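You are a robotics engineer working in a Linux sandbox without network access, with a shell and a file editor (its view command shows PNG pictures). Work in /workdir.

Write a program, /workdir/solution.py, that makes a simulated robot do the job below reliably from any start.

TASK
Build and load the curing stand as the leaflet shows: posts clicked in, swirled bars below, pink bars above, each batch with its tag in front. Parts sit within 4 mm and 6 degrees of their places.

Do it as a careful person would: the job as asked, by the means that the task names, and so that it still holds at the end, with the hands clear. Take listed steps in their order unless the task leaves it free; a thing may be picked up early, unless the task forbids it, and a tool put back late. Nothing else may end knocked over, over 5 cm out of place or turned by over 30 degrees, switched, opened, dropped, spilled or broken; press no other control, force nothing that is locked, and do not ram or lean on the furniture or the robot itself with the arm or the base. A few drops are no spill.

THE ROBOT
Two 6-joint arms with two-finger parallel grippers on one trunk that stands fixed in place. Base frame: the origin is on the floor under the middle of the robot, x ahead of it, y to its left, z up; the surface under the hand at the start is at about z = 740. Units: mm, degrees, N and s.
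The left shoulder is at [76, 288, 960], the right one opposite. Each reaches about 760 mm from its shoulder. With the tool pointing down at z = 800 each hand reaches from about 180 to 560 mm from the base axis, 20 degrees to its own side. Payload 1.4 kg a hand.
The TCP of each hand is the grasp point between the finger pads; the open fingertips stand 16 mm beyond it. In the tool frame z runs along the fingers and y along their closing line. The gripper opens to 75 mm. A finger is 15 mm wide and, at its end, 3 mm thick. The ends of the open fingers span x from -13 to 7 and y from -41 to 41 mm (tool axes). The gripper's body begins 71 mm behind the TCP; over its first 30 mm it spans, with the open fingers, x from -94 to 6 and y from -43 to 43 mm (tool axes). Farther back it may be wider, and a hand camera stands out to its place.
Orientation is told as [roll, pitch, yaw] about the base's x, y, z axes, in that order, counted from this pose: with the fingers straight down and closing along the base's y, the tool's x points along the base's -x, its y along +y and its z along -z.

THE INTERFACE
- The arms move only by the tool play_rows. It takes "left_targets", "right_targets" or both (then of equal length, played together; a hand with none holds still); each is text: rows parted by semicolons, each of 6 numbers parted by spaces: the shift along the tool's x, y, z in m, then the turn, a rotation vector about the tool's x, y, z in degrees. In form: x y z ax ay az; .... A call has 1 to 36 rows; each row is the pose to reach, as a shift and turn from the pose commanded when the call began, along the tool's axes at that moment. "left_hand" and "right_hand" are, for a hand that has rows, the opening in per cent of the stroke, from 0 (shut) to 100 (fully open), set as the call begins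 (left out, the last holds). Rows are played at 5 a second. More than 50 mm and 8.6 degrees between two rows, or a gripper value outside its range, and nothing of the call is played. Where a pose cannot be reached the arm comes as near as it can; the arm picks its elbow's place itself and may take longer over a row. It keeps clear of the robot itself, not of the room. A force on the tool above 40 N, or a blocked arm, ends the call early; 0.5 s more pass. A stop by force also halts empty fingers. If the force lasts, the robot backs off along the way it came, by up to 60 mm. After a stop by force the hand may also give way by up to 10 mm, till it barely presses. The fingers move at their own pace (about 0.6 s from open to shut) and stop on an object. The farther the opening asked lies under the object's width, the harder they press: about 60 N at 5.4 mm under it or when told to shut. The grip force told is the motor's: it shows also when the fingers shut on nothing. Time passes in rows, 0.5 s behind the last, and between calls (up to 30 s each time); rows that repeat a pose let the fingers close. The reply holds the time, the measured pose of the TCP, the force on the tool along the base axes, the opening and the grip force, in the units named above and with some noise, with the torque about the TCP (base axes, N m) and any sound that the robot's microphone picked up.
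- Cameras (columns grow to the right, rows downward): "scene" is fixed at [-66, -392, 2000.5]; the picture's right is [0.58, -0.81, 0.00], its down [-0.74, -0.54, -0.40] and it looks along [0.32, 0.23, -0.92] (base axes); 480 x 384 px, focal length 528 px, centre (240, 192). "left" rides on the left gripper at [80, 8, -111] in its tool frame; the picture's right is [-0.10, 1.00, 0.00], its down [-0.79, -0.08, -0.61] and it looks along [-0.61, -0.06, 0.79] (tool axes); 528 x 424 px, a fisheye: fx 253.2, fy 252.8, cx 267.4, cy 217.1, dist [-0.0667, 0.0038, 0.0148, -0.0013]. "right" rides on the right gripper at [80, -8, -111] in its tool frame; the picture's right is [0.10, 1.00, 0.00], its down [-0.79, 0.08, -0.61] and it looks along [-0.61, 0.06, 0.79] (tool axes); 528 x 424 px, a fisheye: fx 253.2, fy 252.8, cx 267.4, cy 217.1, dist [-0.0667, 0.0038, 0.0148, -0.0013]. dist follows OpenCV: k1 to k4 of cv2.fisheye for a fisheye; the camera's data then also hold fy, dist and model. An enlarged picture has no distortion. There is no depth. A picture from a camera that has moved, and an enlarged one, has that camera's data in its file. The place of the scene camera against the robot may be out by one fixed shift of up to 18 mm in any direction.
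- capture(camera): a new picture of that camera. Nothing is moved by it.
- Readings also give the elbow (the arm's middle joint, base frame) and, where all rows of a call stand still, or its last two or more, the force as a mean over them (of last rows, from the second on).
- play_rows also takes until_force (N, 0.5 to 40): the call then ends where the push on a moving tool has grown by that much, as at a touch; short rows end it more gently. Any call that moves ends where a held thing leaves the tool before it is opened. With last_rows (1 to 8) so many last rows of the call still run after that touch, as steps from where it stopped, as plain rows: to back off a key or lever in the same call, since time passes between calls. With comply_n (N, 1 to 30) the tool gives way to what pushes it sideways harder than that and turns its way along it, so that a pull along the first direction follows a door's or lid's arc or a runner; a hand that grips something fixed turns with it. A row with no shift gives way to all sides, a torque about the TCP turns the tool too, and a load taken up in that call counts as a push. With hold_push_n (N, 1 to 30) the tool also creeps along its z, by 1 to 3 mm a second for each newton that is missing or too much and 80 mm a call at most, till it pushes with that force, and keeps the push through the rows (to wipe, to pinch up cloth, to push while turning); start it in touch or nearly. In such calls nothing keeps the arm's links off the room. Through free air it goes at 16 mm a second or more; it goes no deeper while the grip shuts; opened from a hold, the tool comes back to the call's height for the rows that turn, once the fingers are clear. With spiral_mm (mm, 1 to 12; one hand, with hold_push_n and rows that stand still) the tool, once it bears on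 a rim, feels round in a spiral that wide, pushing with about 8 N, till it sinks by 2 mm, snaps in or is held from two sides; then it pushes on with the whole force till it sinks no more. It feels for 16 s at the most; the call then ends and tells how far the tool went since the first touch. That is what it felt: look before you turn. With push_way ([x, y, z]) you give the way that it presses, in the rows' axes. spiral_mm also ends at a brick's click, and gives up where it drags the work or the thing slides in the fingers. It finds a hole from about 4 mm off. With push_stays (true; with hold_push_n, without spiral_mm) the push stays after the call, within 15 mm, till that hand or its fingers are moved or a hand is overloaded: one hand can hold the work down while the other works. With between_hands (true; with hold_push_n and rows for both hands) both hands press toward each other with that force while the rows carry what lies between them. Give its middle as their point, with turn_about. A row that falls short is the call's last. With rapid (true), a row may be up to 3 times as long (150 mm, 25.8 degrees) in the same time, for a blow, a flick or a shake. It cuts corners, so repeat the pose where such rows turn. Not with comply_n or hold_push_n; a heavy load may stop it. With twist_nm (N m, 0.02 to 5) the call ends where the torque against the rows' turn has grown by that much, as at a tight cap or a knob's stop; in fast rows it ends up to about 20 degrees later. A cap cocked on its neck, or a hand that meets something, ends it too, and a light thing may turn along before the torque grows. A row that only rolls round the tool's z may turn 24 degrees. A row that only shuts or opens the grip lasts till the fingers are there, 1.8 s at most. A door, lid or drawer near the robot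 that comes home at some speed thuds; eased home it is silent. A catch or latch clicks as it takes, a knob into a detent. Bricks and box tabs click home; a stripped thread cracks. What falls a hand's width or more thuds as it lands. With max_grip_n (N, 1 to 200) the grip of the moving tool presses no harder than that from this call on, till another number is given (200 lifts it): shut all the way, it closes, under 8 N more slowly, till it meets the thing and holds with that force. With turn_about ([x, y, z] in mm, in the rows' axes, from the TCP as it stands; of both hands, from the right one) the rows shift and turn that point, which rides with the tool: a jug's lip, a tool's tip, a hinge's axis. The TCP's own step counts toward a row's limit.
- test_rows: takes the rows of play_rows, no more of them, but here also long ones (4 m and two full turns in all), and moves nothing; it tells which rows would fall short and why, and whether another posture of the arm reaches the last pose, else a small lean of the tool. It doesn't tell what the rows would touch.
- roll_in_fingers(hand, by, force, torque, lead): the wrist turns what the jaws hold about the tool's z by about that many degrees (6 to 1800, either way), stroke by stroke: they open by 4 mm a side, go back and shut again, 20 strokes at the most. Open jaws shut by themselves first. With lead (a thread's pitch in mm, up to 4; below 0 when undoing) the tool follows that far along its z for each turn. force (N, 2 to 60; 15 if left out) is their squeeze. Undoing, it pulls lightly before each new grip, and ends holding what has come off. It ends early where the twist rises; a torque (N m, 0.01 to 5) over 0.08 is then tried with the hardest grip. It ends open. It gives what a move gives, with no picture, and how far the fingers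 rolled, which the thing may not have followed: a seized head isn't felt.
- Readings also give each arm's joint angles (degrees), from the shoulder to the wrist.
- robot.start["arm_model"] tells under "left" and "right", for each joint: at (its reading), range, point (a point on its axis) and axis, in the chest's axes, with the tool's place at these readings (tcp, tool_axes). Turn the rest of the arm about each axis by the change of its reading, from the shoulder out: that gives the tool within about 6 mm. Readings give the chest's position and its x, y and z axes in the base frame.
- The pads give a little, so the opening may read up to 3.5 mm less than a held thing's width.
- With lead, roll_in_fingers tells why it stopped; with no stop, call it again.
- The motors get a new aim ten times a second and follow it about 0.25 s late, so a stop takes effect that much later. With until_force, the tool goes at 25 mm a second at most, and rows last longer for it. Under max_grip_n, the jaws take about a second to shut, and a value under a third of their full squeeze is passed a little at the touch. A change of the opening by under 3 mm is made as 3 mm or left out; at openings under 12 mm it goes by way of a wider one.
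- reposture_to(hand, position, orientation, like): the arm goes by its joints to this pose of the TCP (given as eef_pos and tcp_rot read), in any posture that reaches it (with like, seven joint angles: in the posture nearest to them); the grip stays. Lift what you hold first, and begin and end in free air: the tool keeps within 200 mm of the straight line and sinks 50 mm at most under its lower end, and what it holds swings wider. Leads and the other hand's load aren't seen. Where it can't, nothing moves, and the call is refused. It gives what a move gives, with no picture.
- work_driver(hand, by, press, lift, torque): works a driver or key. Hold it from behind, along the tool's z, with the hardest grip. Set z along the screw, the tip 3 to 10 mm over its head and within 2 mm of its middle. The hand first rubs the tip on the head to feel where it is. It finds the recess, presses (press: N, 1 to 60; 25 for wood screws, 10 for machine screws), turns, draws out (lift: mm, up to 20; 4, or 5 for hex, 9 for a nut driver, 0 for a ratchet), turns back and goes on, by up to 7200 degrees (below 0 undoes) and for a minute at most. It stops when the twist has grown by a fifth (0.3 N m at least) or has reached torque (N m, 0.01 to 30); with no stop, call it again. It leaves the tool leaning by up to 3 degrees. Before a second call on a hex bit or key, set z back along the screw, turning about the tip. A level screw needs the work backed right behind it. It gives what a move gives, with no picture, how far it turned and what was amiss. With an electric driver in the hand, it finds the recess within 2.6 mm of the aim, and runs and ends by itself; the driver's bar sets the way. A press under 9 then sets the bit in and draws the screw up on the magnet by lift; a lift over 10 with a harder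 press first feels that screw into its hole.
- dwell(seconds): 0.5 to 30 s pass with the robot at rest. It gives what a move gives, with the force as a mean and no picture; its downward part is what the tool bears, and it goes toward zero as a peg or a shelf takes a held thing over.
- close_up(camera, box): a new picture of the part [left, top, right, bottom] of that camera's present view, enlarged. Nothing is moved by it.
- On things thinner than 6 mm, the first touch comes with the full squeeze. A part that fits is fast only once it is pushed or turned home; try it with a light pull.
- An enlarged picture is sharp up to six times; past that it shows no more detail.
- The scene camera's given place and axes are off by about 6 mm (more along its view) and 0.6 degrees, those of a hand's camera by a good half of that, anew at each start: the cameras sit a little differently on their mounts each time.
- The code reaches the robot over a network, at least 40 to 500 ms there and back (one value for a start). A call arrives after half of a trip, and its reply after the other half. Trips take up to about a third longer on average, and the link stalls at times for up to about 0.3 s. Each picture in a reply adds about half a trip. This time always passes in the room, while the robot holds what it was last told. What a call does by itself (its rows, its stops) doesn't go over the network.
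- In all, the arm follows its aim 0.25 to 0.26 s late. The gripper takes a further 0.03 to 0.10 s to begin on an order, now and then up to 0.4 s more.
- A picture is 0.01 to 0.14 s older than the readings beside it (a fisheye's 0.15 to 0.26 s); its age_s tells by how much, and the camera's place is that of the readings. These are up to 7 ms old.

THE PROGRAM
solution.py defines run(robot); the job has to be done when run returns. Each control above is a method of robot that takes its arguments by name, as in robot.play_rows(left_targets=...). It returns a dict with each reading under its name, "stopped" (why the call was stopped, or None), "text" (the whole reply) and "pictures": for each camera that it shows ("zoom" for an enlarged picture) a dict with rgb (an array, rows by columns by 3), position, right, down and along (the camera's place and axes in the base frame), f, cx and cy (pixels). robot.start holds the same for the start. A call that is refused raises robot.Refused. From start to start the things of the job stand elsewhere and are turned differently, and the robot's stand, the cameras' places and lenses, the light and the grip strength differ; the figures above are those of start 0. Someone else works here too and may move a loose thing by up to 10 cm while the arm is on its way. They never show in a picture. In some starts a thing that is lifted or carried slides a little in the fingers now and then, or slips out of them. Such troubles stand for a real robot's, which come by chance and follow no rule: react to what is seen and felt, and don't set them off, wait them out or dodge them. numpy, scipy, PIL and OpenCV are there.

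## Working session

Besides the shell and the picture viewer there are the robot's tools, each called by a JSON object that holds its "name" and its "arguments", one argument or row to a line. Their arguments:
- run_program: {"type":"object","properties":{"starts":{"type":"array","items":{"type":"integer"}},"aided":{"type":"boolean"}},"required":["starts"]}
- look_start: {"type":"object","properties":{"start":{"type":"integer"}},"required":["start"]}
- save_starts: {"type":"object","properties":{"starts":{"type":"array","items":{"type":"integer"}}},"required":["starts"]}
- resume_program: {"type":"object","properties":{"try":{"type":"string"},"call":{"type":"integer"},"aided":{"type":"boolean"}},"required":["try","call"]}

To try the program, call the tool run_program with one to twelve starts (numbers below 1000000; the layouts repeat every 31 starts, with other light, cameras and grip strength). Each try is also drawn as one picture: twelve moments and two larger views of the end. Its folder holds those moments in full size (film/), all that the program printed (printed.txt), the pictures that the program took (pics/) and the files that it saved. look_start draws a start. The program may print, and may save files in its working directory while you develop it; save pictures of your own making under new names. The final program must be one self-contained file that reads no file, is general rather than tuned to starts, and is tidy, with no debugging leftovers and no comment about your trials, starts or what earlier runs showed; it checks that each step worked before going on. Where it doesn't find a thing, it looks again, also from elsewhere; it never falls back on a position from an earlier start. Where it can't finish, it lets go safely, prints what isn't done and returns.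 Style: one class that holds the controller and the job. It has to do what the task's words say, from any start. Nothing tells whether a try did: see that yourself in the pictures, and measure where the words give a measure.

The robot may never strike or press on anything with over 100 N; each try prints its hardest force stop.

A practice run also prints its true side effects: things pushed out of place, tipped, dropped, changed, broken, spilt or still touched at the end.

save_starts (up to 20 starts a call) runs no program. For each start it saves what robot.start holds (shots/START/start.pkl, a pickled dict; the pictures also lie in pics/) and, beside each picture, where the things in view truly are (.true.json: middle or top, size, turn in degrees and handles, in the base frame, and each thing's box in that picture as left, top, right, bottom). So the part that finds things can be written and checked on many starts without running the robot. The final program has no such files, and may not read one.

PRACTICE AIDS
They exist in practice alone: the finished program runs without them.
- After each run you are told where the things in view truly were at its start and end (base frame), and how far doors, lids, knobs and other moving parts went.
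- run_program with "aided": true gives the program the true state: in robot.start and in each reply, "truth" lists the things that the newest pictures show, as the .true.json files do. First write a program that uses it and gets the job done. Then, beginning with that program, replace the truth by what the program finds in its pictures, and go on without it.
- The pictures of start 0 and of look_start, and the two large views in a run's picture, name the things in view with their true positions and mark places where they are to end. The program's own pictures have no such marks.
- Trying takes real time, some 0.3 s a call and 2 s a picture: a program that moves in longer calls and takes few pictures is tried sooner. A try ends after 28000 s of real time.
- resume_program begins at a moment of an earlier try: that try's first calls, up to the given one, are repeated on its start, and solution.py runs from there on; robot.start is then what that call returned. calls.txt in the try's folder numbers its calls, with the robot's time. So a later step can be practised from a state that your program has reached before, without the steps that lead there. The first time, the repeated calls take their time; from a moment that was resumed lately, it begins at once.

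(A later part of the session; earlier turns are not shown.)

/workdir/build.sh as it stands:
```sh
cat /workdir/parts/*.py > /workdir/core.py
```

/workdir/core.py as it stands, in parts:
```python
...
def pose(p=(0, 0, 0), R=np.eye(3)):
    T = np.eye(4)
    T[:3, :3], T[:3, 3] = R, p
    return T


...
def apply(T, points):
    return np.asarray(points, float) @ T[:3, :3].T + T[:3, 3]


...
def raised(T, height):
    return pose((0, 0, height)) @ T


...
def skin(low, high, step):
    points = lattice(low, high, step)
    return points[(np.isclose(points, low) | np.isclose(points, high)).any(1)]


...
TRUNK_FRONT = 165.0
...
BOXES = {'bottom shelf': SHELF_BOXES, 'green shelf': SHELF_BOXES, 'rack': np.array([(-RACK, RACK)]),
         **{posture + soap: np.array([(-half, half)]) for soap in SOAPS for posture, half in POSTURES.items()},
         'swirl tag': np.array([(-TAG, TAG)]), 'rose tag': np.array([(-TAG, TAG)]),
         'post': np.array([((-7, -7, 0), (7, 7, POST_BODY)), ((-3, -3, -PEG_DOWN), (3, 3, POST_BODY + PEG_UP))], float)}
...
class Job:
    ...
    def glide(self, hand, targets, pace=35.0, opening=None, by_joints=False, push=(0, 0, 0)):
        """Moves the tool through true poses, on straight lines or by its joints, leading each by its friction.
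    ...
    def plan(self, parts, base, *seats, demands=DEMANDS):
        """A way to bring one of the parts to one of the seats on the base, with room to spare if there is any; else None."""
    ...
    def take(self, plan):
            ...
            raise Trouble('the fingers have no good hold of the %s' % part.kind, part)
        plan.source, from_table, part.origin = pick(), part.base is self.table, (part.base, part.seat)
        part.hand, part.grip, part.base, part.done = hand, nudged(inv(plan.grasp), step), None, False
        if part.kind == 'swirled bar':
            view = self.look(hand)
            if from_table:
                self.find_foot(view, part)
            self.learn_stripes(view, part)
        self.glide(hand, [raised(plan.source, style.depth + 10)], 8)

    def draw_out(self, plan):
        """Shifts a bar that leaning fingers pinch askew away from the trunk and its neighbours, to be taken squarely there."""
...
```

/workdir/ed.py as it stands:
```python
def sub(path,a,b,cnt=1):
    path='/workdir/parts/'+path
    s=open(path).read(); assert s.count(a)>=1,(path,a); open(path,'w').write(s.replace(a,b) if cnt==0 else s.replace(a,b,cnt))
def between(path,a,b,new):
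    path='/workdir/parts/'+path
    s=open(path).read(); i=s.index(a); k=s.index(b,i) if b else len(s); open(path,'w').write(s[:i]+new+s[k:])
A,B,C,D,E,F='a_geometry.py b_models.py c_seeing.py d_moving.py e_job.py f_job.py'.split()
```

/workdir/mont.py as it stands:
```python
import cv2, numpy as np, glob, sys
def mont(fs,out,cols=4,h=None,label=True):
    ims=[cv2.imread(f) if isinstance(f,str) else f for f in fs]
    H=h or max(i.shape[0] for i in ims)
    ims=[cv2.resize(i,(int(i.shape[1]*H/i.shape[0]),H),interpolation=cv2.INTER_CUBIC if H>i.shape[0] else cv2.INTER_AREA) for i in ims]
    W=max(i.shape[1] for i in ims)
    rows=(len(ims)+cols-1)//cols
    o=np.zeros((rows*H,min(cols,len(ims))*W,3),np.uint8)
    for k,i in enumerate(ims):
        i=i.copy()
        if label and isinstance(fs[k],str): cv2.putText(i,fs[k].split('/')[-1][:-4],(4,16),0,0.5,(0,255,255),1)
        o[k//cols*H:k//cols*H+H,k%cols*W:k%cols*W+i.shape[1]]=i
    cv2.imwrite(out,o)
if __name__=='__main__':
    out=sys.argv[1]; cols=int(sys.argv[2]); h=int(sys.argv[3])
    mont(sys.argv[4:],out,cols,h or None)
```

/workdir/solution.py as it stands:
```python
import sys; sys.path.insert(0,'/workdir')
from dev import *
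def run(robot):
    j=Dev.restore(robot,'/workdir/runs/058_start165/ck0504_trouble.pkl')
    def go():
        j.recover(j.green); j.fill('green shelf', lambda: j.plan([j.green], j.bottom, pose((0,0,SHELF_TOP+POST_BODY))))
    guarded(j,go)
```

```bash
cd /workdir && cat parts/e_job.py
```

```text
    # ------------------------------------------------------------ finding the parts

    def look_from(self, hand, place, yaw=0.0, tilt=0.0, opening=None):
        """A view from a place, or from the nearest one toward the resting place that the arm reaches."""
        T = pose(place, tool_turn(yaw, tilt))
        for _ in range(40):
            if self.reaches(hand, T, 8):
                break
            T = nudged(T, np.r_[8 * unit((REST[hand][:3, 3] - T[:3, 3]) * [1, 1, 0]), 0, 0, 0])
        self.travel(hand, T, opening)
        return self.capture(hand)

    def survey_shelves(self, hand):
        first = self.view_from(hand, self.robot.start['pictures'][hand])
        first.opening = self.robot.start[hand + '_opening']
        middle = 0.0 if self.bottom.T is None else self.bottom.T[1, 3]
        for x, y in ((340, 50), (320, -70), (320, 160), (400, 50), (270, 50)):
            view = self.look_from(hand, (x, middle + y * SIDE[hand], 985), opening=75)
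            self.calibrate([first, view])
            self.adopt(view, self.find_shelves(view))
            if view.support.get('bottom shelf', 0) > 0.7 and self.green.T is not None:
                return
        raise Trouble('the shelves were not found')

    def survey_rack(self, hand):
        for x, y in ((45, 70), (20, 0), (60, 130)):
            view = self.look_from(hand, (*apply(self.bottom.T, (x, y * SIDE[hand], 0))[:2], 915), tilt=22)
            self.register(view)
            if self.rack.T is None and (guess := self.find_rack(view)):
                self.adopt(view, guess)
            if self.rack.T is not None:
                return view
        raise Trouble('the rack was not found')

    def survey_bars(self, kind, hand):
        """Looks along the table on the hand's side, and further afield while bars are missing."""
        bars, views = [part for part in self.parts if plain(part.kind) == kind and not part.done], []
        for bar in bars:
            bar.T = bar.stripes = None
        for y, xs in ((215, (70, -60, -180)), (310, (-150, -30, 70)), (120, (100, -30, -160))):
            for x in xs:
                place = self.bottom.T[:2, 3] + (x, y * SIDE[hand])
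                views.append(self.look_from(hand, (*place, 915 if y > 200 else 960), -80 * SIDE[hand], opening=75))
                self.register(views[-1])
            for wanted in [kind] + ['flat ' + kind] * (len(views) > 3):
                start = pose((410, self.bottom.T[1, 3] + (y + 35) * SIDE[hand], TABLE + STYLES[wanted].foot))
                core, spread = BOXES[wanted][0, 1] - 3, 2.5 * LYING * [1, 1, 1, 1, 1, 5]
                for support, seen, T in self.candidates(views, wanted, start, (270, 150), spread) if bars else ():
                    if bars and seen == wanted and not self.occupied(apply(T, lattice(-core, core, 12))):
                        self.note('bar', wanted, support, T[:2, 3], heading(T))
                        self.rename(bars[-1], wanted)
                        self.set_at(bars.pop(), self.table, T)
            if not bars:
                return
        raise Trouble('a %s was not found' % kind, bars[0])

    def views_round(self, hand, place, distance):
        """Views toward a place and round it, from farther off or leaning where there is no room or reach above it."""
        bearing = np.degrees(np.arctan2(*(place - shoulder(hand))[1::-1]))
        for x, y, turn in ((0, 0, 0), (0, 70, -45), (0, -70, 45), (70, 0, 0), (-70, 0, 0)):
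            tools = (pose(place + (x, y, 0), tool_turn(bearing + turn, tilt)) @ pose((0, 0, -distance - more))
                     for more, tilt in product((0, 40, 80), (0, -10, 10, -20, 20, 30, 40, 50)))
            tool = next((T for T in tools if self.reaches(hand, T)
                         and self.clearance(hand, T, hand_points(75), self.obstacles()) > 18), None)
            if tool is not None:
                self.travel(hand, tool, None if self.held(hand) else 75)
                yield self.look(hand)

    def refind_mark(self, mark, hand):
        """Looks for a shelf or the rack that has been moved or has fallen."""
        others = [other.T[:3, 3] for other in self.marks if other is not mark]
        levels = [TABLE + (RACK[2] if mark is self.rack else 0)]
        if mark is self.green and mark.T[2, 3] > TABLE + POST_BODY:
            levels.append(TABLE + SHELF_TOP + POST_BODY)
        for view in self.views_round(hand, mark.T[:3, 3], 235):
            if view.support.get(mark.kind, 0) < 0.75:
                starts = [pose((*mark.T[:2, 3], z), rz(heading(mark.T))) for z in levels]
                trials = [T for start in starts
                          for T in self.search([view], mark.kind, start, (200, 140), np.arange(-45, 46, 3), 14)]
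                fits = [(*self.fit([view], mark, T, [4, 4, 3, 1.5, 1.5, 1.5]), T[2, 3]) for T in trials
                        if np.linalg.norm(others - T[:3, 3], axis=1).min() > 70]
                T, support, z = max(fits, key=lambda fit: fit[1] * len(self.showing(view, mark, fit[0])) ** 0.5,
                                    default=(None, 0, 0))
                self.note('refind', mark.kind, support, None if T is None else offset(mark.T, T))
                if support > 0.5:
                    mark.T = pose((*T[:2, 3], z), rz(heading(T)))
                    self.doubt(mark, 50 * LYING, afresh=True)
                    self.carry_along()
                    self.register(view, {mark.kind: T})
            if view.support.get(mark.kind, 0) >= 0.75:
                return
        raise Trouble('the %s was not found again' % mark.kind)

    def refind_part(self, part, hand):
        """Looks for a part that has been moved or has fallen: where it was, on the table, on the shelves and propped up."""
        if part.base is self.rack and len(part.failed) < 2:
            return self.refind_mark(self.rack, hand)
        last, views, name, loose = part.T, [], plain(part.kind), (2.5, 2.5, 4, 6, 4, 2.5)
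        home, seat = (part.base, part.seat) if part.base else part.origin
        part.T = part.stripes = None
        kinds = [posture + name for posture in POSTURES] if name in SOAPS else [name] * (name != 'post')
        grounds = [(kind, self.table, TABLE, (2.5, 2.5, 0.01, 0.01, 1, 2.5)) for kind in kinds]
        if name in SOAPS:
            grounds += [(kind, shelf, shelf.T[2, 3] + z, loose)
                        for shelf in (self.bottom, self.green) for kind, z in zip(kinds, (12, SHELF_TOP))]
            grounds += [(kind, self.table, TABLE + 9, (4, 4, 5, 10, 10, 4)) for kind in kinds]
        for view in self.views_round(hand, np.r_[last[:2, 3], TABLE + part.style.foot], 160):
            views.append(view)
            if len(views) < 3:
                continue
            fits = [self.fit(views, part, raised(home.T @ seat, z), loose) for z in (0, 6)]
            found = [(support * (name == 'post' or sunk(part.kind, T) < 4), part.kind, home, T) for T, support in fits]
            for wanted, base, z, spread in grounds:
                if max(item[0] for item in found) < 0.9:
                    start = pose((*last[:2, 3], z + STYLES[wanted].foot), rz(heading(last)))
                    found += [(support - 0.06 * (z > TABLE), kind, base, T)
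                              for support, kind, T in self.candidates(views, wanted, start, (150, 150), spread)
                              if kind == wanted and (base is self.table or over_shelf(base.T, T))]
            support, kind, base, T = max(found, key=lambda item: item[0])
            self.note('refound', kind, support, T[:3, 3], heading(T), [(f[1], round(float(f[0]), 2)) for f in found])
            if support > PROOF[name] + 0.05:
                self.rename(part, kind)
                return self.set_at(part, base, T)
        if name not in SOAPS:
            raise Trouble('the %s was not found again' % name)
        self.survey_bars(name, 'left' if name == BATCH['left'] else 'right')

    @staticmethod
    def rename(part, kind):
        if kind != part.kind:
            part.kind, part.style, part.failed = kind, STYLES[kind], []

    def of_kind(self, kind):
        return [part for part in self.parts if part.kind == kind and part.T is not None]

    @staticmethod
    def set_in(part, base, seat):
        part.T, part.base, part.seat = base.T @ seat, base, seat

    def set_at(self, part, base, T):
        self.set_in(part, base, inv(base.T) @ T)

    def survey(self):
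        rack_views = []
        self.rest()
        for hand in ('left', 'right'):
            self.survey_shelves(hand)
            rack_views.append(self.survey_rack(hand))
            if hand == 'left':
                self.pin_table()
                for y in RACK_POSTS:
                    self.set_in(self.new_part('post'), self.rack, pose((0, y, RACK[2] - 2)))
            for _ in POCKETS:
                self.new_part(BATCH[hand])
            self.survey_bars(BATCH[hand], hand)
        seats = [pose((0, y, 15)) for y in RACK_TAGS]
        face = lattice((-1.5, -20, 0), (-1.5, 20, 16), 4)
        seats.sort(key=lambda seat: np.median(self.colours(rack_views, self.rack.T @ seat, face) @ PINK[:3]))
        for kind, seat in zip(('swirl tag', 'rose tag'), seats):
            self.set_in(self.new_part(kind), self.rack, seat)
        self.fence()

    def fence(self):
        """Keeps the hands off the leaflet, which leans back behind all the parts, and off the next workplace."""
        foot = max(self.rack.T[0, 3] + 50, *(part.T[0, 3] + 15 for part in self.parts))
        leaflet = pose((foot, self.bottom.T[1, 3], TABLE), ry(30)), np.array([((0, -300, 40), (60, 300, 330))], float)
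        next_door = pose(self.bottom.T[:3, 3]), np.array([((-260, -700, 0), (200, -415, 70))], float)
        self.keep_out[:0] = [leaflet, next_door]
```

```bash
cd /workdir && grep -E " look " runs/058_start165/log.txt | head -14 | cut -c1-120; ls runs/058_start165/o00*.jpg | head -14
```

```text
4 13 look left [317.9 187.1 983.5] jump [-6.8 1.05 2.18 0.09 1.72 0.21] b1.00 g1.00
6 20 look left [450.5 0.34 910.2] jump [-0.80 0.65 -4.5 0.56 0.38 -0.30] b1.00
6 20 look left [450.9 0.15 910.3] jump [0.38 -0.19 0.14 0.02 -0.14 -0.01] b1.00 r0.88
8 26 look left [469.2 158.3 915.1] jump [-2.30 -0.30 1.93 -0.24 0.14 0.68] b0.99 g0.95 r1.00
10 30 look left [343.6 153.3 911.2] jump [-3.1 3.4 -2.51 0.42 0.58 0.47] b0.99 g1.00 r0.84
12 33 look left [226.6 147.3 914.8] jump [-0.13 0.17 -0.45 0.22 0.11 0.04] b1.00 g1.00 r0.98
15 47 look right [320.4 -205.0 987.9] jump [-5.9 -2.30 1.88 -1.25 -0.13 0.18] b1.00 g1.00 r0.99
17 53 look right [453.1 -134.1 915.6] jump [-2.77 0.04 -2.36 0.00 0.38 0.18] b1.00 r0.98
19 59 look right [485.3 -276.8 916.5] jump [1.51 0.54 -0.06 0.17 -0.54 -0.01] b0.99 g0.95 r1.00
21 63 look right [350.4 -280.1 916.1] jump [-0.37 -1.14 1.15 -0.04 0.23 -0.23] b0.99 g1.00 r0.90
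23 66 look right [231.1 -277.0 916.1] jump [0.31 0.27 0.82 -0.42 0.20 0.01] b0.99 g0.97 r0.83
26 82 look right [206.6 205.5 819.7] jump [1.63 -3.9 -6.4 -0.87 -0.67 -0.19] s0.97
30 86 look right [205.0 211.5 827.1] jump [-0.74 0.20 -1.44 -0.18 0.00 0.00] s0.97
34 94 look right [205.9 214.0 789.6] jump [-0.90 0.92 1.48 0.00 0.21 0.10] s0.71
runs/058_start165/o0002.jpg
runs/058_start165/o0004.jpg
runs/058_start165/o0006.jpg
runs/058_start165/o0008.jpg
runs/058_start165/o0010.jpg
runs/058_start165/o0012.jpg
runs/058_start165/o0015.jpg
runs/058_start165/o0017.jpg
runs/058_start165/o0019.jpg
runs/058_start165/o0021.jpg
runs/058_start165/o0023.jpg
runs/058_start165/o0026.jpg
runs/058_start165/o0030.jpg
runs/058_start165/o0034.jpg
```

```bash
cd /workdir && python3 mont.py v/m.jpg 2 520 runs/058_start165/o0012.jpg runs/058_start165/o0023.jpg runs/058_start165/o0026.jpg runs/059_start165/o0508.jpg
```

```text
(no output)
```

View /workdir/v/m.jpg

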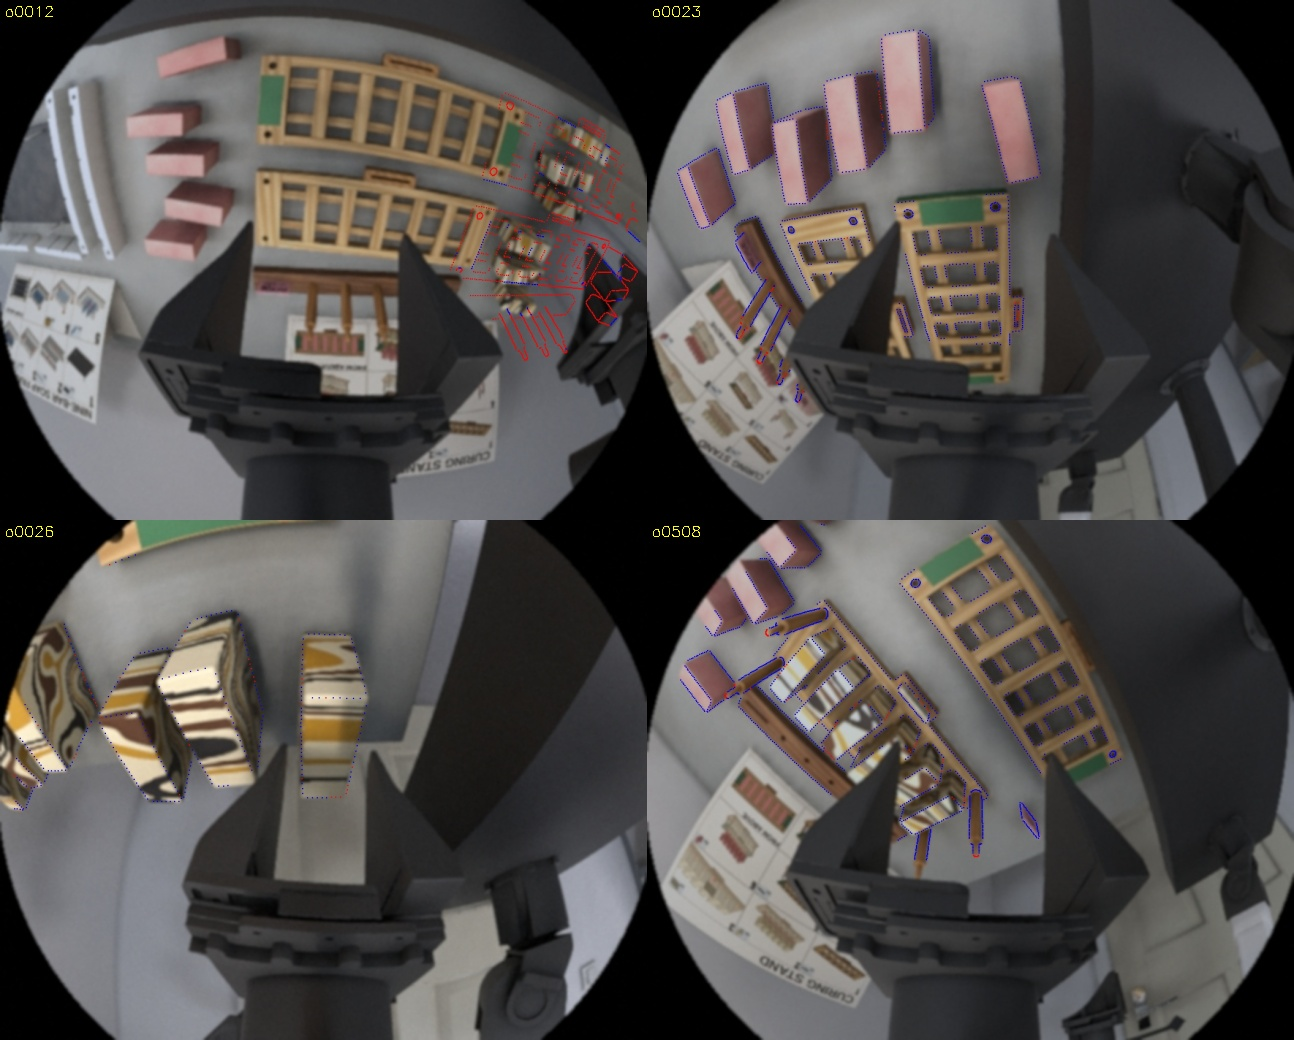

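```bash
cd /workdir && cat > e32.py <<'EOF'
from ed import *
sub(F, """        self.glide(hand, [raised(plan.source, style.depth + 10)], 8)

    def draw_out""", """        overhung = TRUNK_FRONT + 3 - min(apply(part.T, skin(*box, 100))[:, 0].min() for box in BOXES[part.kind])
        ahead = [pose((overhung + 5, 0, 8)) @ plan.source] if overhung > 0 else []      # out from under the trunk's edge
        self.glide(hand, ahead + [pose((overhung + 5 if ahead else 0, 0, style.depth + 10)) @ plan.source], 8)

    def draw_out""")
EOF
python3 e32.py && python3 - <<'EOF'
import sys; sys.path.insert(0,'/workdir')
from ed import *
sub(F, """        overhung = TRUNK_FRONT + 3 - min(apply(part.T, skin(*box, 100))[:, 0].min() for box in BOXES[part.kind])
        ahead = [pose((overhung + 5, 0, 8)) @ plan.source] if overhung > 0 else []      # out from under the trunk's edge
        self.glide(hand, ahead + [pose((overhung + 5 if ahead else 0, 0, style.depth + 10)) @ plan.source], 8)
""", """        overhang = TRUNK_FRONT + 3 - min(apply(part.T, skin(*box, 100))[:, 0].min() for box in BOXES[part.kind])
        ahead, rises = (overhang + 5, (8, style.depth + 10)) if overhang > 0 else (0, (style.depth + 10,))
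        self.glide(hand, [pose((ahead, 0, rise)) @ plan.source for rise in rises], 8)       # clear of the trunk's edge first
""")
EOF
sh build.sh && python3 -c "
from core import *
print(skin(*BOXES['green shelf'][-1],100), skin(*BOXES['post'][0],100).shape)"
```

```text
[[-74. -33.   0.]
 [-74. -33.  17.]
 [-74.  33.   0.]
 [-74.  33.  17.]
 [-57. -33.   0.]
 [-57. -33.  17.]
 [-57.  33.   0.]
 [-57.  33.  17.]] (8, 3)
```

{"name": "resume_program", "arguments": {
  "try": "058_start165",
  "call": 504
}}

```text
start 165: the program ran to its end; ended at 1067 s after 30 calls; force stops 0; side effects: none; picture: runs/060_start165/film.png
truly, at the start (base frame, mm): bottom slatted shelf middle [409.0, -64.0, 748.0], turned -91.0 degrees; green-ended shelf middle [257.0, -63.0, 748.0], turned -90.0 degrees; swirled soap bar middle [215.0, 219.0, 770.0], turned -94.0 degrees; swirled soap bar middle [272.0, 199.0, 770.0], turned -86.0 degrees; swirled soap bar middle [322.0, 215.0, 770.0], turned -94.0 degrees; swirled soap bar middle [398.0, 169.0, 770.0], turned -97.0 degrees; swirled soap bar middle [454.0, 184.0, 770.0], turned -86.0 degrees; swirled soap bar middle [522.0, 218.0, 770.0], turned -102.0 degrees; batch tag middle [527.0, 63.0, 764.0], turned -87.0 degrees; rose clay soap bar middle [204.0, -304.0, 770.0], turned -80.0 degrees; rose clay soap bar middle [283.0, -354.0, 770.0], turned -93.0 degrees; rose clay soap bar middle [335.0, -329.0, 770.0], turned -93.0 degrees; rose clay soap bar middle [399.0, -309.0, 770.0], turned -98.0 degrees; rose clay soap bar middle [462.0, -358.0, 770.0], turned -93.0 degrees; rose clay soap bar middle [568.0, -310.0, 770.0], turned -91.0 degrees; batch tag middle [541.0, -206.0, 764.0], turned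 -87.0 degrees
truly, at the end (base frame, mm): bottom slatted shelf middle [406.0, -64.0, 748.0], turned -91.0 degrees; green-ended shelf middle [406.0, -64.0, 851.0], turned -91.0 degrees; swirled soap bar middle [412.0, -185.0, 778.0], turned 180.0 degrees; swirled soap bar middle [413.0, -136.0, 778.0], turned 179.0 degrees; swirled soap bar middle [415.0, -89.0, 778.0], turned -1.0 degrees; swirled soap bar middle [417.0, -38.0, 778.0], turned 179.0 degrees; swirled soap bar middle [415.0, 9.0, 778.0], turned -1.0 degrees; swirled soap bar middle [418.0, 56.0, 778.0], turned 179.0 degrees; batch tag middle [348.0, -62.0, 763.0], turned -91.0 degrees; rose clay soap bar middle [204.0, -304.0, 770.0], turned -80.0 degrees; rose clay soap bar middle [283.0, -354.0, 770.0], turned -93.0 degrees; rose clay soap bar middle [335.0, -329.0, 770.0], turned -93.0 degrees; rose clay soap bar middle [399.0, -309.0, 770.0], turned -98.0 degrees; rose clay soap bar middle [462.0, -358.0, 770.0], turned -93.0 degrees; rose clay soap bar middle [568.0, -310.0, 770.0], turned -91.0 degrees; batch tag middle [334.0, 179.0, 758.0], turned -90.0 degrees
```

```bash
cd /workdir && cat sm.sh; for s in 174 186 187; do echo == $s; sh sm.sh runs/058_start$s | cut -c1-110 | awk '{print}' | grep -vE "plan .*spare 8 " ; grep -E " plan " runs/058_start$s/log.txt | awk '{if(p) printf "%s:%d ", k, $1-p; p=$1; k=$4} END{print ""}'; done
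```

```text
#!/bin/sh
grep -E "plan|refound|refind|TROUBLE|STOP|set down|drawn|BLOCKED|GIVEUP|Error" $1/log.txt | grep -v snap | cut -c1-${W:-130}
== 174
202 369 plan swirl tag 19 left turn 0 0 tilt 25.00 lean -6 at [0.00 0.00 13.0] open 58 spare 2.50 [2.77 2.70] 
320 521 plan post 6 left turn -29.17 -26.60 tilt 36.00 lean 0 at [0.00 0.00 68.0] open 40 spare 5 [7.7 8.9] J3
453 733 plan post 5 right turn 0.67 45.70 tilt 36.00 lean 0 at [0.00 0.00 68.0] open 29 spare 5 [7.3 8.3] J3 5
551 888 plan green shelf 1 right turn 0 0 tilt 5.00 lean 0 at [0.00 0.00 14.0] open 26 spare 5 [5.0 4.3] J3 11
swirled:34 swirled:31 swirled:34 swirled:28 swirled:28 swirled:24 swirl:86 rose:32 post:39 post:94 post:56 post:42 green:30 pink:29 pink:32 pink:26 pink:31 pink:20 pink:26 
== 186
199 390 plan swirl tag 19 right turn 0 0 tilt 20.00 lean -3 at [0.00 0.00 13.0] open 58 spare 2 [3.3 2.36] J3 
205 423 plan swirl tag 19 right turn 0 0 tilt 20.00 lean -3 at [0.00 0.00 13.0] open 58 spare 2 [3.3 2.24] J3 
swirled:26 swirled:28 swirled:35 swirled:28 swirled:31 swirled:24 swirl:2 swirl:2 swirl:3 swirl:3 swirl:216 rose:30 post:41 post:40 post:40 post:37 green:34 pink:28 pink:24 pink:23 pink:23 pink:22 pink:31 
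== 187
swirled:118 swirled:25 swirled:28 swirled:25 swirled:38 swirled:30 swirl:170 rose:26 post:78 post:61 post:46 post:42 green:23 pink:24 pink:34 pink:31 pink:28 pink:31 pink:23 
```

```bash
cd /workdir && awk '$1>=195 && $1<=425' runs/058_start186/log.txt | grep -E "^[0-9]+ [0-9]+ (plan|follow|poise|at grasp|closed|in |seen|down|result|TROUBLE|grip|close )" | sed 's/\b0\./\./g' | cut -c1-150 | awk '/ close /{c++; if(c%4) next} {print}' | head -70
```

```text
195 382 result swirled bar [-1.82 .79 -.29 -.19 -.57 -.26] .95
195 382 plan swirl tag 19 left turn 0 0 tilt 25.00 lean -6 at [.00 .00 13.0] open 58 spare 8 [2.77 2.70] J3 58.40
197 387 follow swirl tag 19 [-2.26 .22 -.29 -.17 -2.28 .37] .98
197 387 plan swirl tag 19 left turn 0 0 tilt 20.00 lean -6 at [.00 .00 13.0] open 58 spare 8 [2.76 2.63] J3 54.00
199 390 follow swirl tag 19 [2.40 -.66 .26 .07 1.94 1.40] .74
199 390 follow swirl tag 19 [-2.65 .10 -1.15 -.80 -10.0 1.81] .86
199 390 plan swirl tag 19 right turn 0 0 tilt 20.00 lean -3 at [.00 .00 13.0] open 58 spare 2 [3.3 2.36] J3 43.19
202 407 follow swirl tag 19 [-.85 -.19 .04 .05 -.15 -.90] .89
202 407 plan swirl tag 19 left turn 0 0 tilt 20.00 lean -6 at [.00 .00 13.0] open 60 spare 8 [3.8 3.1] J3 46.26
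205 423 follow swirl tag 19 [3.9 -.35 .20 .07 1.77 1.93] .72
205 423 follow swirl tag 19 [-2.35 .28 -1.14 -.58 -10.3 2.04] .83
205 423 plan swirl tag 19 right turn 0 0 tilt 20.00 lean -3 at [.00 .00 13.0] open 58 spare 2 [3.3 2.24] J3 43.47
208 441 follow swirl tag 19 [-.31 -.42 .09 .07 .55 -.08] .78
208 441 follow swirl tag 19 [-1.77 -.15 .26 .38 .29 -4.1] .88
229 468 follow swirl tag 19 [.31 -.57 .16 -.00 .84 1.43] .95
229 468 poise [-12.7 -4.7 -5.4 2.44 -3.2 -4.8]
252 496 follow swirl tag 19 [-2.20 -.58 -.14 -.11 -1.63 -.87] .87
252 496 poise [-2.89 -5.3 8.0 3.1 -2.26 3.1]
278 527 follow swirl tag 19 [2.11 -1.04 .28 .04 1.92 2.56] .88
278 527 poise [-7.4 -2.44 1.75 2.21 -6.1 -3.1]
284 539 at grasp [-7.2 -4.8 -5.7 2.30 -3.6 .08]
285 542 closed 49.40 16.80
289 555 grip swirl tag [-1.23 -.15 -2.33 1.39 9.6 .06] .88
292 558 grip swirl tag [-.18 -.10 -5.4 .24 1.08 .02] .78
298 565 grip swirl tag [.49 -.23 5.1 .24 -2.23 -.06] .77
305 572 grip swirl tag [.38 -.02 .58 -.71 -2.74 -.03] .78
306 572 close [.05 .07 .07 1.16 -.46 .08] [.13 .17 .08] .54
309 576 grip swirl tag [-.16 -.18 -.75 -.52 1.27 .03] .83
312 578 grip swirl tag [-.29 -.06 -.64 .49 2.03 .01] .79
324 592 grip swirl tag [-.10 -.07 -.31 .50 .60 -.06] .71
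325 592 in [-.28 .10 -1.94 .78 2.69 .14] seen [-.44 .68 -1.30 .82 2.80 .24] [-3.3 -2.90 6.0]
327 595 grip swirl tag [-.05 -.11 -.34 .02 .18 -.04] .69
328 595 close [-.09 .13 .25 .17 .81 .17] [.20 -.80 -.49] .61
328 595 in [-.12 .29 -2.02 .96 3.7 .17] seen [-.26 .87 -1.41 1.03 3.8 .32] [-2.20 -1.00 6.1]
330 598 grip swirl tag [.77 -.04 -.50 -1.41 -7.1 -.12] .85
335 602 grip swirl tag [.12 -.12 .11 -1.03 -.97 -.11] .82
338 605 grip swirl tag [.08 -.21 -.84 .13 -.55 -.06] .84
339 605 in [1.14 .61 -1.64 .65 -3.0 -.86] seen [1.40 .80 -.50 .68 -2.93 -.91] [-5.2 -3.7 7.6]
341 608 grip swirl tag [-.58 .16 -.69 -.56 5.1 .14] .88
342 608 close [-.24 .22 .38 .41 2.14 2.17] [.26 .16 .10] .60
345 612 grip swirl tag [-.18 -.18 -.32 .33 1.33 .01] .77
367 639 grip swirl tag [-.48 -.12 -1.83 -.06 3.9 .15] .59
367 639 grip swirl tag [1.86 -.98 .13 -.93 -8.4 -.32] .71
370 642 grip swirl tag [.63 -.10 -.17 1.39 -5.0 -.25] .80
373 645 grip swirl tag [.03 .20 .02 .28 -.18 -.12] .84
374 645 close [.01 .27 .04 -.86 -.14 -1.29] [.60 .28 -.01] .70
378 650 grip swirl tag [-.01 .05 -.09 -.17 .05 -.18] .83
388 662 grip swirl tag [-.16 -.04 -.22 -.51 1.15 -.06] .90
389 662 in [-.20 .97 -1.23 -1.56 .98 -1.29] seen [-.06 .97 -.48 -1.51 1.04 -1.37] [-2.70 -2.10 5.8]
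391 665 grip swirl tag [-.15 -.21 -.21 -.32 .97 -.08] .91
392 665 in [-.02 1.22 -1.55 -1.82 1.23 -2.00] seen [.19 1.18 -.76 -1.76 1.30 -2.09] [-3.0 -1.90 7.0]
394 667 grip swirl tag [.20 -.19 -.31 -.34 -1.70 -.10] .95
395 667 close [.04 .31 .22 -.46 -.10 -1.25] [-.22 .11 .08] .92
405 680 grip swirl tag [.01 -.21 -.33 -.26 -.12 -.02] .96
411 686 grip swirl tag [-.03 -.17 -.15 .04 .17 -.02] .92
414 689 grip swirl tag [-.07 -.22 -1.02 .11 .39 -.04] .95
415 689 in [-.25 -.18 -5.0 -.63 1.23 1.04] seen [.23 -.30 -4.2 -.63 1.25 .96] [-3.3 -1.60 3.3]
416 692 down [-.83 .80 -.71 .02 .13 .13] [1.00 -.80 4.5]
417 692 grip swirl tag [.07 -.01 -.68 1.02 -.59 -.07] .97
418 692 close [-.01 .01 .78 -.95 .08 .13] [-1.29 1.47 -.54] .91
418 692 seen [.57 -.55 .04 .21 -.28 .04]
421 697 result swirl tag [.17 -.71 .31 .09 .16 -.06] 1.00
421 697 plan rose tag 20 right turn 0 0 tilt 25.00 lean 0 at [.00 -15.0 13.0] open 27 spare 8 [12.0 5.9] J3 76.46
425 711 follow rose tag 20 [-.65 -.24 -.02 .04 .47 .17] .92
```

```bash
cd /workdir && grep -E " plan " runs/058_start187/log.txt | cut -c1-120 | sed -n '1p;7,9p'; awk '$1>=20 && $1<=460' runs/058_start187/log.txt | grep -E "^[0-9]+ [0-9]+ (closed|in |seen|down|result|TROUBLE|grip|foot)" | sed 's/\b0\./\./g' | cut -c1-130 | awk '$1<145 || $1>285' | head -60
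```

```text
23 68 plan swirled bar 9 left turn 0 0 tilt 28.00 lean 0 at [0.00 0.00 13.0] open 41 spare 8 [6.5 7.3] J3 148.77
287 484 plan swirl tag 19 left turn 0 0 tilt 20.00 lean -6 at [0.00 0.00 13.0] open 60 spare 8 [3.8 3.0] J3 66.81
457 665 plan rose tag 20 right turn 0 0 tilt 25.00 lean -6 at [0.00 -15.0 13.0] open 16 spare 8 [5.1 4.9] J3 47.93
483 718 plan post 6 left turn -21.49 -13.24 tilt 22.00 lean 0 at [0.00 0.00 68.0] open 32 spare 8 [5.7 7.1] J3 46.64
33 103 closed 27.90 26.90
35 103 foot .08 .91
39 117 grip swirled bar [-.29 -.07 -4.7 -.17 -1.40 .04] .91
45 124 grip swirled bar [.04 .21 .01 .16 -.06 -.05] .92
47 127 grip swirled bar [.00 .06 -.01 .10 .04 .04] .91
47 127 in [.36 -1.54 -.87 -.40 -.61 -.05] seen [.54 -1.94 .68 -.48 -.68 .01] [-6.1 4.8 2.90]
49 129 grip swirled bar [-.01 .05 -.02 .09 .04 .04] .90
49 129 in [.56 -1.68 -.78 -.31 -.58 .09] seen [.62 -1.94 .63 -.38 -.65 .05] [.10 -.90 3.1]
51 131 grip swirled bar [.12 .03 -.07 .05 -.02 .02] .88
60 142 grip swirled bar [-.07 .01 .09 .06 -.04 .05] .89
62 145 grip swirled bar [-.03 -.01 -.05 -.01 .09 .05] .89
62 145 in [3.4 -.69 -1.25 -.59 .20 .17] seen [3.6 -.93 .47 -.69 .13 .19] [1.00 -1.60 2.00]
64 147 grip swirled bar [.06 .05 -.02 .00 -.03 -.02] .89
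71 155 grip swirled bar [-.06 -.03 .03 -.00 .02 .04] .89
73 158 grip swirled bar [.10 .02 -.06 .01 -.16 -.01] .93
73 158 in [-1.06 -1.98 -1.12 .09 .22 .04] seen [-.52 -2.02 .54 -.02 .14 .07] [-4.1 4.5 2.10]
75 160 grip swirled bar [-.00 -.01 .01 -.04 -.02 .00] .93
78 163 grip swirled bar [.11 -.00 -.07 .02 -.01 -.07] .94
81 166 grip swirled bar [.00 -.06 -.06 -.02 .08 .05] .93
83 168 grip swirled bar [.11 .10 -.05 -.04 -.05 -.10] .93
85 170 grip swirled bar [-.25 -.10 .16 .03 .19 .06] .92
85 170 in [.66 -1.02 -1.46 -.09 -.05 1.37] seen [1.03 -1.48 .23 -.19 -.14 1.32] [-9.0 9.3 .80]
87 173 grip swirled bar [-.02 .02 .02 .02 -.00 -.01] .92
90 176 grip swirled bar [.05 -.07 -.02 -.05 -.03 .06] .92
99 187 grip swirled bar [-.00 .10 .02 .03 -.04 -.05] .92
102 190 grip swirled bar [-.02 .01 .01 -.02 .02 -.02] .91
104 192 grip swirled bar [.03 -.05 -.03 .00 -.05 .04] .93
104 192 in [1.19 -1.14 -1.33 .56 -.02 -1.42] seen [1.54 -1.57 .42 .51 -.16 -1.47] [-3.5 3.4 3.1]
106 194 grip swirled bar [.03 -.02 -.02 -.02 .01 -.01] .91
110 199 grip swirled bar [.15 .04 -.07 -.00 -.04 -.11] .93
112 201 grip swirled bar [-.11 -.02 .07 -.06 .06 .00] .94
112 201 in [4.9 -1.05 -1.54 -.27 -.24 -.02] seen [5.7 -1.30 .31 -.34 -.32 .03] [-10.7 11.5 .10]
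114 204 grip swirled bar [.14 .04 -.08 -.02 -.02 -.02] .92
121 212 grip swirled bar [-.22 -.07 .14 .02 .02 .05] .94
123 214 grip swirled bar [.06 .03 -.04 .08 .02 .01] .92
125 216 grip swirled bar [-.09 -.07 .06 .03 .01 .09] .92
125 216 in [-3.2 -1.35 -1.32 .77 .13 .01] seen [-3.1 -1.49 .30 .74 .10 .00] [-2.90 3.7 2.20]
127 218 grip swirled bar [-.01 .06 .01 .04 -.01 -.01] .93
131 223 grip swirled bar [.06 .00 -.06 -.05 .02 -.00] .93
134 226 grip swirled bar [-.03 -.01 .04 -.02 -.03 .01] .92
136 229 grip swirled bar [-.12 -.08 .07 -.13 .03 .02] .93
136 229 in [.40 1.41 -5.5 -.51 1.18 .37] seen [1.02 1.02 -4.1 -.58 1.08 .38] [-5.7 6.5 -.30]
137 231 down [1.53 -.65 1.42 -.27 .08 .20] [3.7 -3.7 -.10]
138 231 grip swirled bar [.04 -.01 -.03 -.03 -.01 -.02] .91
138 231 seen [3.1 .54 1.78 -.33 .09 .35]
141 235 result swirled bar [1.34 .10 .23 .03 -.69 -.07] .95
287 484 result swirled bar [-.75 .67 -.38 -.11 -.68 -.16] .95
296 499 closed 49.80 10.20
299 509 grip swirl tag [-.47 .17 -1.77 1.06 1.99 -.10] .93
304 513 grip swirl tag [-.12 -.25 -.10 -.12 .42 -.13] .94
308 517 grip swirl tag [-.10 -.24 -.11 -.09 .35 -.13] .90
311 519 grip swirl tag [-.13 -.28 -.09 -.20 .47 -.14] .91
315 522 grip swirl tag [-.14 -.27 -.04 -.16 .51 -.14] .92
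320 527 grip swirl tag [-.10 -.28 -.09 -.20 .36 -.14] .90
324 531 grip swirl tag [-1.10 -.39 -.08 -.29 3.9 -.13] .96
325 531 in [-2.05 -.50 -2.12 .26 4.5 -1.00] seen [-1.19 -.50 -1.24 .15 4.5 -1.03] [-2.20 1.80 4.1]
327 533 grip swirl tag [1.07 -.22 -.33 -.34 -4.3 -.04] .98
337 544 grip swirl tag [-.07 -.02 -.14 .10 .29 -.04] .96
340 547 grip swirl tag [-.57 -.02 -.17 .15 2.18 -.07] .97
341 547 in [-.64 .75 -3.8 .11 1.85 .52] seen [-.29 .42 -2.56 .03 1.85 .50] [-2.80 1.70 3.3]
```

```bash
cd /workdir && awk '$1>=205 && $1<=285' runs/058_start186/log.txt | sed 's/\b0\./\./g' | cut -c1-250 | head -50; grep -n "def pulsed" -A8 dev.py
```

```text
205 423 look left [528.2 24.5 808.5] jump [-.59 -.42 .14 -.05 .04 -.01] b1.00 r0.99
205 423 follow swirl tag 19 [3.9 -.35 .20 .07 1.77 1.93] .72
205 423 follow swirl tag 19 [-2.35 .28 -1.14 -.58 -10.3 2.04] .83
205 423 plan swirl tag 19 right turn 0 0 tilt 20.00 lean -3 at [.00 .00 13.0] open 58 spare 2 [3.3 2.24] J3 43.47
205 423 CHECKPOINT swirl_tag
206 433 glide left [1.28 -.83 -2.05 -.27 .15 .12] q [24.0 9.1 97.9 75.9 -.21 -25.0] [.09 -.45 .06 .11 .19 -.17] [1.00 -1.00 1.00 1.00 -1.00 -1.00]
207 441 glide right [.04 -.31 -1.21 -.28 -.22 .07] q [39.8 65.3 43.5 47.2 -21.3 -34.4] [-.06 .11 -.63 .49 .36 -.13] [1.00 1.00 1.00 -1.00 -1.00 -1.00]
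208 441 look right [528.3 19.7 811.6] jump [-.01 .10 .46 .01 -.01 .01] b0.97 r0.99
208 441 follow swirl tag 19 [-.31 -.42 .09 .07 .55 -.08] .78
208 441 follow swirl tag 19 [-1.77 -.15 .26 .38 .29 -4.1] .88
209 442   pulse [-.37 .56 -1.34 1.50 .93 -.80] [-.50 1.30 -2.40 1.90 1.20 -.70]
210 444   pulse [-.33 .54 -1.38 1.50 .87 -.76] [-.40 -.10 -.30 1.00 .80 -.80]
211 445   pulse [-.29 .64 -1.50 1.47 .78 -.68] [-.30 1.10 -2.20 2.30 .80 -.70]
212 446   pulse [-.27 .64 -1.50 1.34 .72 -.59] [-.30 .10 -1.10 1.10 .80 -.60]
213 448   pulse [-.21 .71 -1.50 1.27 .60 -.52] [-.10 1.30 -2.60 1.80 .50 -.30]
214 449   pulse [-.22 .72 -1.50 1.24 .57 -.52] [-.20 .30 -.90 .90 .60 -.60]
215 450   pulse [-.16 .75 -1.50 1.16 .42 -.40] [-.10 1.40 -2.20 1.40 .20 -.30]
216 452   pulse [-.16 .65 -1.50 1.19 .45 -.39] [-.10 .70 -2.00 1.30 .40 -.50]
217 453   pulse [-.16 .75 -1.50 1.20 .41 -.26] [-.20 1.10 -2.10 1.50 .40 -.20]
218 454   pulse [-.10 .70 -1.50 1.15 .27 -.28] [-.10 -.20 -.20 .30 .40 -.20]
219 456   pulse [-.06 .81 -1.50 1.04 .17 -.20] [.00 1.80 -.50 1.00 .10 -.20]
220 457   pulse [-.05 .25 -1.50 .84 .12 -.11] [-.10 -.20 -.40 .20 .20 -.20]
221 458   pulse [.00 .39 -1.50 .85 .00 -.07] [.00 .40 -2.10 1.00 .00 .00]
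222 459   pulse [.00 .57 -1.50 .91 .08 -.07] [.00 1.50 -3.8 1.80 .00 .00]
223 461   pulse [.00 .81 -1.50 1.20 .00 -.20] [.00 -.40 1.70 -.40 .00 -.30]
224 462   pulse [.00 .52 -1.50 .81 .00 .00] [.00 .40 -1.50 1.00 .00 .00]
225 463   pulse [.00 .71 -1.50 .70 .00 .00] [.00 1.40 -4.3 1.80 .00 .00]
226 465   pulse [.00 .97 -.67 .61 .00 .00] [.00 -.30 1.70 -.80 .00 .00]
227 466   pulse [.00 .74 -1.33 .90 .00 .00] [.00 .30 1.30 -.40 .00 .00]
228 468   pulse [.00 .15 -1.50 .78 .00 .00] [.00 .20 -1.90 .90 .00 .00]
228 468 trim right 4.9p* 4.3p* 3.9p* 3.4x* 3.1p* 3.2x* 3.5x* 3.3x* 2.8x* 3.0x* 3.1x* 6.8x* 5.8x* 4.4x* 2.7x* 4.6x* 4.4x* 2.3x* 3.3x* 5.1x* [-5.7 -4.6 -3.4 1.97 -2.84 .59] st [-.08 .08 .04 -.15 -.06 .11]
229 468 look right [522.4 15.9 809.8] jump [-4.1 .61 -1.61 .03 .16 .28] b0.92 r1.00
229 468 follow swirl tag 19 [.31 -.57 .16 -.00 .84 1.43] .95
229 468 poise [-12.7 -4.7 -5.4 2.44 -3.2 -4.8]
230 469   pulse [-.13 .25 -.57 -.13 .34 1.50] [-.20 -.30 2.50 -1.80 .30 2.10]
231 471   pulse [-.15 .20 -1.26 .21 .40 1.50] [-.10 1.00 -4.5 1.60 .30 2.00]
232 472   pulse [-.16 .53 -.78 .00 .62 1.50] [-.20 -.60 .90 -.70 .90 1.90]
233 473   pulse [.00 .86 -1.12 .40 .00 .00] [.00 -.30 1.10 -.50 .00 .00]
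234 474   pulse [.00 .80 -1.50 .46 -.17 .00] [.00 2.50 -4.0 2.40 -.20 .00]
235 476   pulse [.00 -.16 -.52 -.33 .00 .00] [.00 -3.7 3.3 -2.90 .00 .00]
236 477 SHORT 3 ["an: row 1 (row 1: the arm can't take that pose from this posture; short by 8.0 mm and 1.0 degrees)"]
238 479   pulse [.00 1.50 -.41 .70 .00 .00] [.00 .80 1.30 .00 .00 .00]
239 480   pulse [.00 .96 -1.50 .65 .00 .00] [.10 1.40 -2.10 1.10 .00 .00]
240 482   pulse [.00 .34 -1.15 .47 .00 .00] [.00 1.00 -2.70 1.10 .00 .00]
241 483   pulse [.00 .00 .00 .15 .00 .00] [.00 -.30 1.20 .00 .00 .00]
242 484   pulse [.00 .00 -.72 .00 .00 .00] [.00 .10 -.10 -.60 .00 .00]
243 486   pulse [-.17 .00 -.47 .48 .00 .00] [-.10 -.50 .80 -.50 .00 .00]
244 487   pulse [.00 .24 -.71 .63 .00 .00] [.00 .70 -1.00 1.20 .00 .00]
245 488   pulse [.00 .00 -.62 .00 .00 .00] [.10 -.10 .40 -1.10 .00 .00]
246 490   pulse [.00 .00 -.52 .74 .00 .00] [.00 -.50 1.40 .00 .00 .00]
66:    def pulsed(s,h,q,step,pulse): s.note('  pulse',step,s.angles(h)-q)
67-    def defaults(s):
68-        for p in s.parts: vars(p).setdefault('failed',[]); vars(p).setdefault('origin',None); p.style=STYLES.get(p.kind)
69-        for k,v in dict(aim_doubt={hand: 4*LOST_AIM for hand in SIDE},stickiness={hand: np.array([0.15, 0.05, 0, 0, 0, 0]) for hand in SIDE}).items():
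70-            if not hasattr(s,k): setattr(s,k,v)
71-def guarded(j,f):
72-    try: f()
73-    except Exception: traceback.print_exc(file=LOG); LOG.flush(); print(traceback.format_exc().split('\n')[-2][-150:])
74-    j.flush(); j.checkpoint('end')
```

```bash
cd /workdir && awk '$1>=39 && $1<=75' runs/058_start187/log.txt | grep -v " grip " | sed 's/\b0\./\./g' | cut -c1-200 | head -60
```

```text
39 117 look left [450.7 -78.9 808.8] jump [-.85 1.74 -3.0 .23 .06 -.26] b0.98 r0.97
39 117 miss [-.22 -2.96 1.90 -.32 1.37 -.01]
40 119   pulse [.23 .54 -1.41 1.04 -1.14 .17] [.60 .80 -1.80 1.10 -1.40 .20]
41 120   pulse [.00 .00 .00 .00 -.64 .30] [.10 .00 .30 -.10 -.60 .20]
42 122   pulse [-.41 .18 -.93 .80 .65 -.24] [-.40 -.10 -.30 .40 .90 -.30]
43 123   pulse [.00 .00 .00 -.21 -.25 .12] [.00 .00 -.10 -.40 .00 .20]
44 124   pulse [.00 .00 .00 .21 -.20 .10] [.00 .00 .00 .20 -.10 .10]
44 124 trim left 4.2y* 2.4x 1.9y* 2.1y 1.3x .7x [-.02 .97 -1.10 -.60 -.41 .23] st [.11 -.04 .00 -.03 .04 .03]
45 124 look left [450.7 -82.3 808.5] jump [-1.33 -1.08 -1.18 .10 .01 -.17] b0.98 r0.97
45 124 miss [.70 .89 2.31 .31 .49 .02]
47 127 in [.36 -1.54 -.87 -.40 -.61 -.05] seen [.54 -1.94 .68 -.48 -.68 .01] [-6.1 4.8 2.90]
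49 129 in [.56 -1.68 -.78 -.31 -.58 .09] seen [.62 -1.94 .63 -.38 -.65 .05] [.10 -.90 3.1]
51 131 look left [451.5 -83.1 814.9] jump [-.50 -.02 -1.14 .04 .03 -.03] b0.98 r0.98
51 131 miss [2.90 .25 -4.1 .54 .89 -.09]
52 133   pulse [.35 .95 -.92 .46 -.40 -.34] [.60 1.00 -.50 -.10 -.60 -.40]
53 134   pulse [-.25 .00 -.78 .79 .20 .00] [-.20 -.10 -1.30 1.10 .20 .00]
54 136   pulse [.00 .44 -.18 .24 .00 .00] [.00 .20 .10 .20 .00 -.10]
55 137   pulse [.00 .00 .00 -.27 -.32 .15] [.00 .00 .00 -.10 -.10 .20]
56 138   pulse [.00 .00 .00 -.13 -.16 .08] [.10 .00 .00 .00 -.30 .00]
57 140   pulse [.00 .00 .00 -.10 -.12 .06] [.00 .00 .00 -.60 .00 .00]
58 141   pulse [.00 .00 .00 .48 .00 .00] [.00 .00 .10 .80 .00 .00]
59 142   pulse [.00 .00 .00 -.42 -.19 .00] [.00 .00 -.20 -.40 -.20 .00]
59 142 trim left 3.2x* 2.0y* 1.4z* 2.7y 1.4y 1.0y 2.0x 2.8y .7x [.85 .12 1.22 -.76 -.10 .00] st [.03 .04 .10 -.08 .03 .04]
60 142 look left [455.0 -82.3 813.1] jump [-.01 .01 .84 -.03 -.01 .06] b0.98 r0.98
60 142 miss [-.33 -.14 -2.45 .78 .12 -.11]
62 145 in [3.4 -.69 -1.25 -.59 .20 .17] seen [3.6 -.93 .47 -.69 .13 .19] [1.00 -1.60 2.00]
64 147 look left [454.6 -81.9 811.2] jump [-.41 -.11 -1.07 -.04 .06 -.06] b0.98 r0.98
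64 147 miss [-4.3 -.41 -.35 .62 -.08 -.12]
65 149   pulse [-.52 -.19 .33 .34 .54 .16] [-.50 -.40 1.10 .30 .60 .20]
66 150   pulse [.00 .00 -.46 -.19 .00 .00] [.00 .00 -1.00 .00 .10 .00]
67 152   pulse [.00 .26 .22 .00 .00 .00] [-.10 .60 -.10 .00 .00 .00]
68 153   pulse [.00 .00 .00 .27 .08 .00] [.00 .00 .00 .80 .10 .00]
69 154   pulse [.00 -.18 .00 -.49 -.18 .00] [.10 -.10 -.10 -.20 -.30 .00]
70 155   pulse [.00 .00 .00 -.20 -.24 .11] [.00 .10 -.10 .10 -.20 .10]
70 155 trim left 4.8x* 3.9y* 1.6z* 1.6y 3.9y* 2.1y .8y [-.54 .75 -1.29 .15 .52 .05] st [.04 -.11 .00 .12 -.03 .03]
71 155 look left [449.8 -82.5 811.1] jump [-.03 -.58 1.03 -.01 -.07 -.04] b0.98 r0.98
71 155 miss [.99 -.21 -.00 -.12 -.44 -.07]
73 158 in [-1.06 -1.98 -1.12 .09 .22 .04] seen [-.52 -2.02 .54 -.02 .14 .07] [-4.1 4.5 2.10]
75 160 look left [449.6 -82.4 810.0] jump [.08 -.18 -.65 -.02 .00 -.01] b0.98 r0.98
75 160 miss [2.55 .11 1.15 -.06 -.08 1.15]
```

```bash
cd /workdir && sh build.sh && cp -r parts parts_bak12 && cp whole.py solution.py && cat solution.py
```

```text
import sys; sys.path.insert(0,'/workdir')
from dev import *
def run(robot):
    j=Dev(robot); guarded(j,j.work)
```

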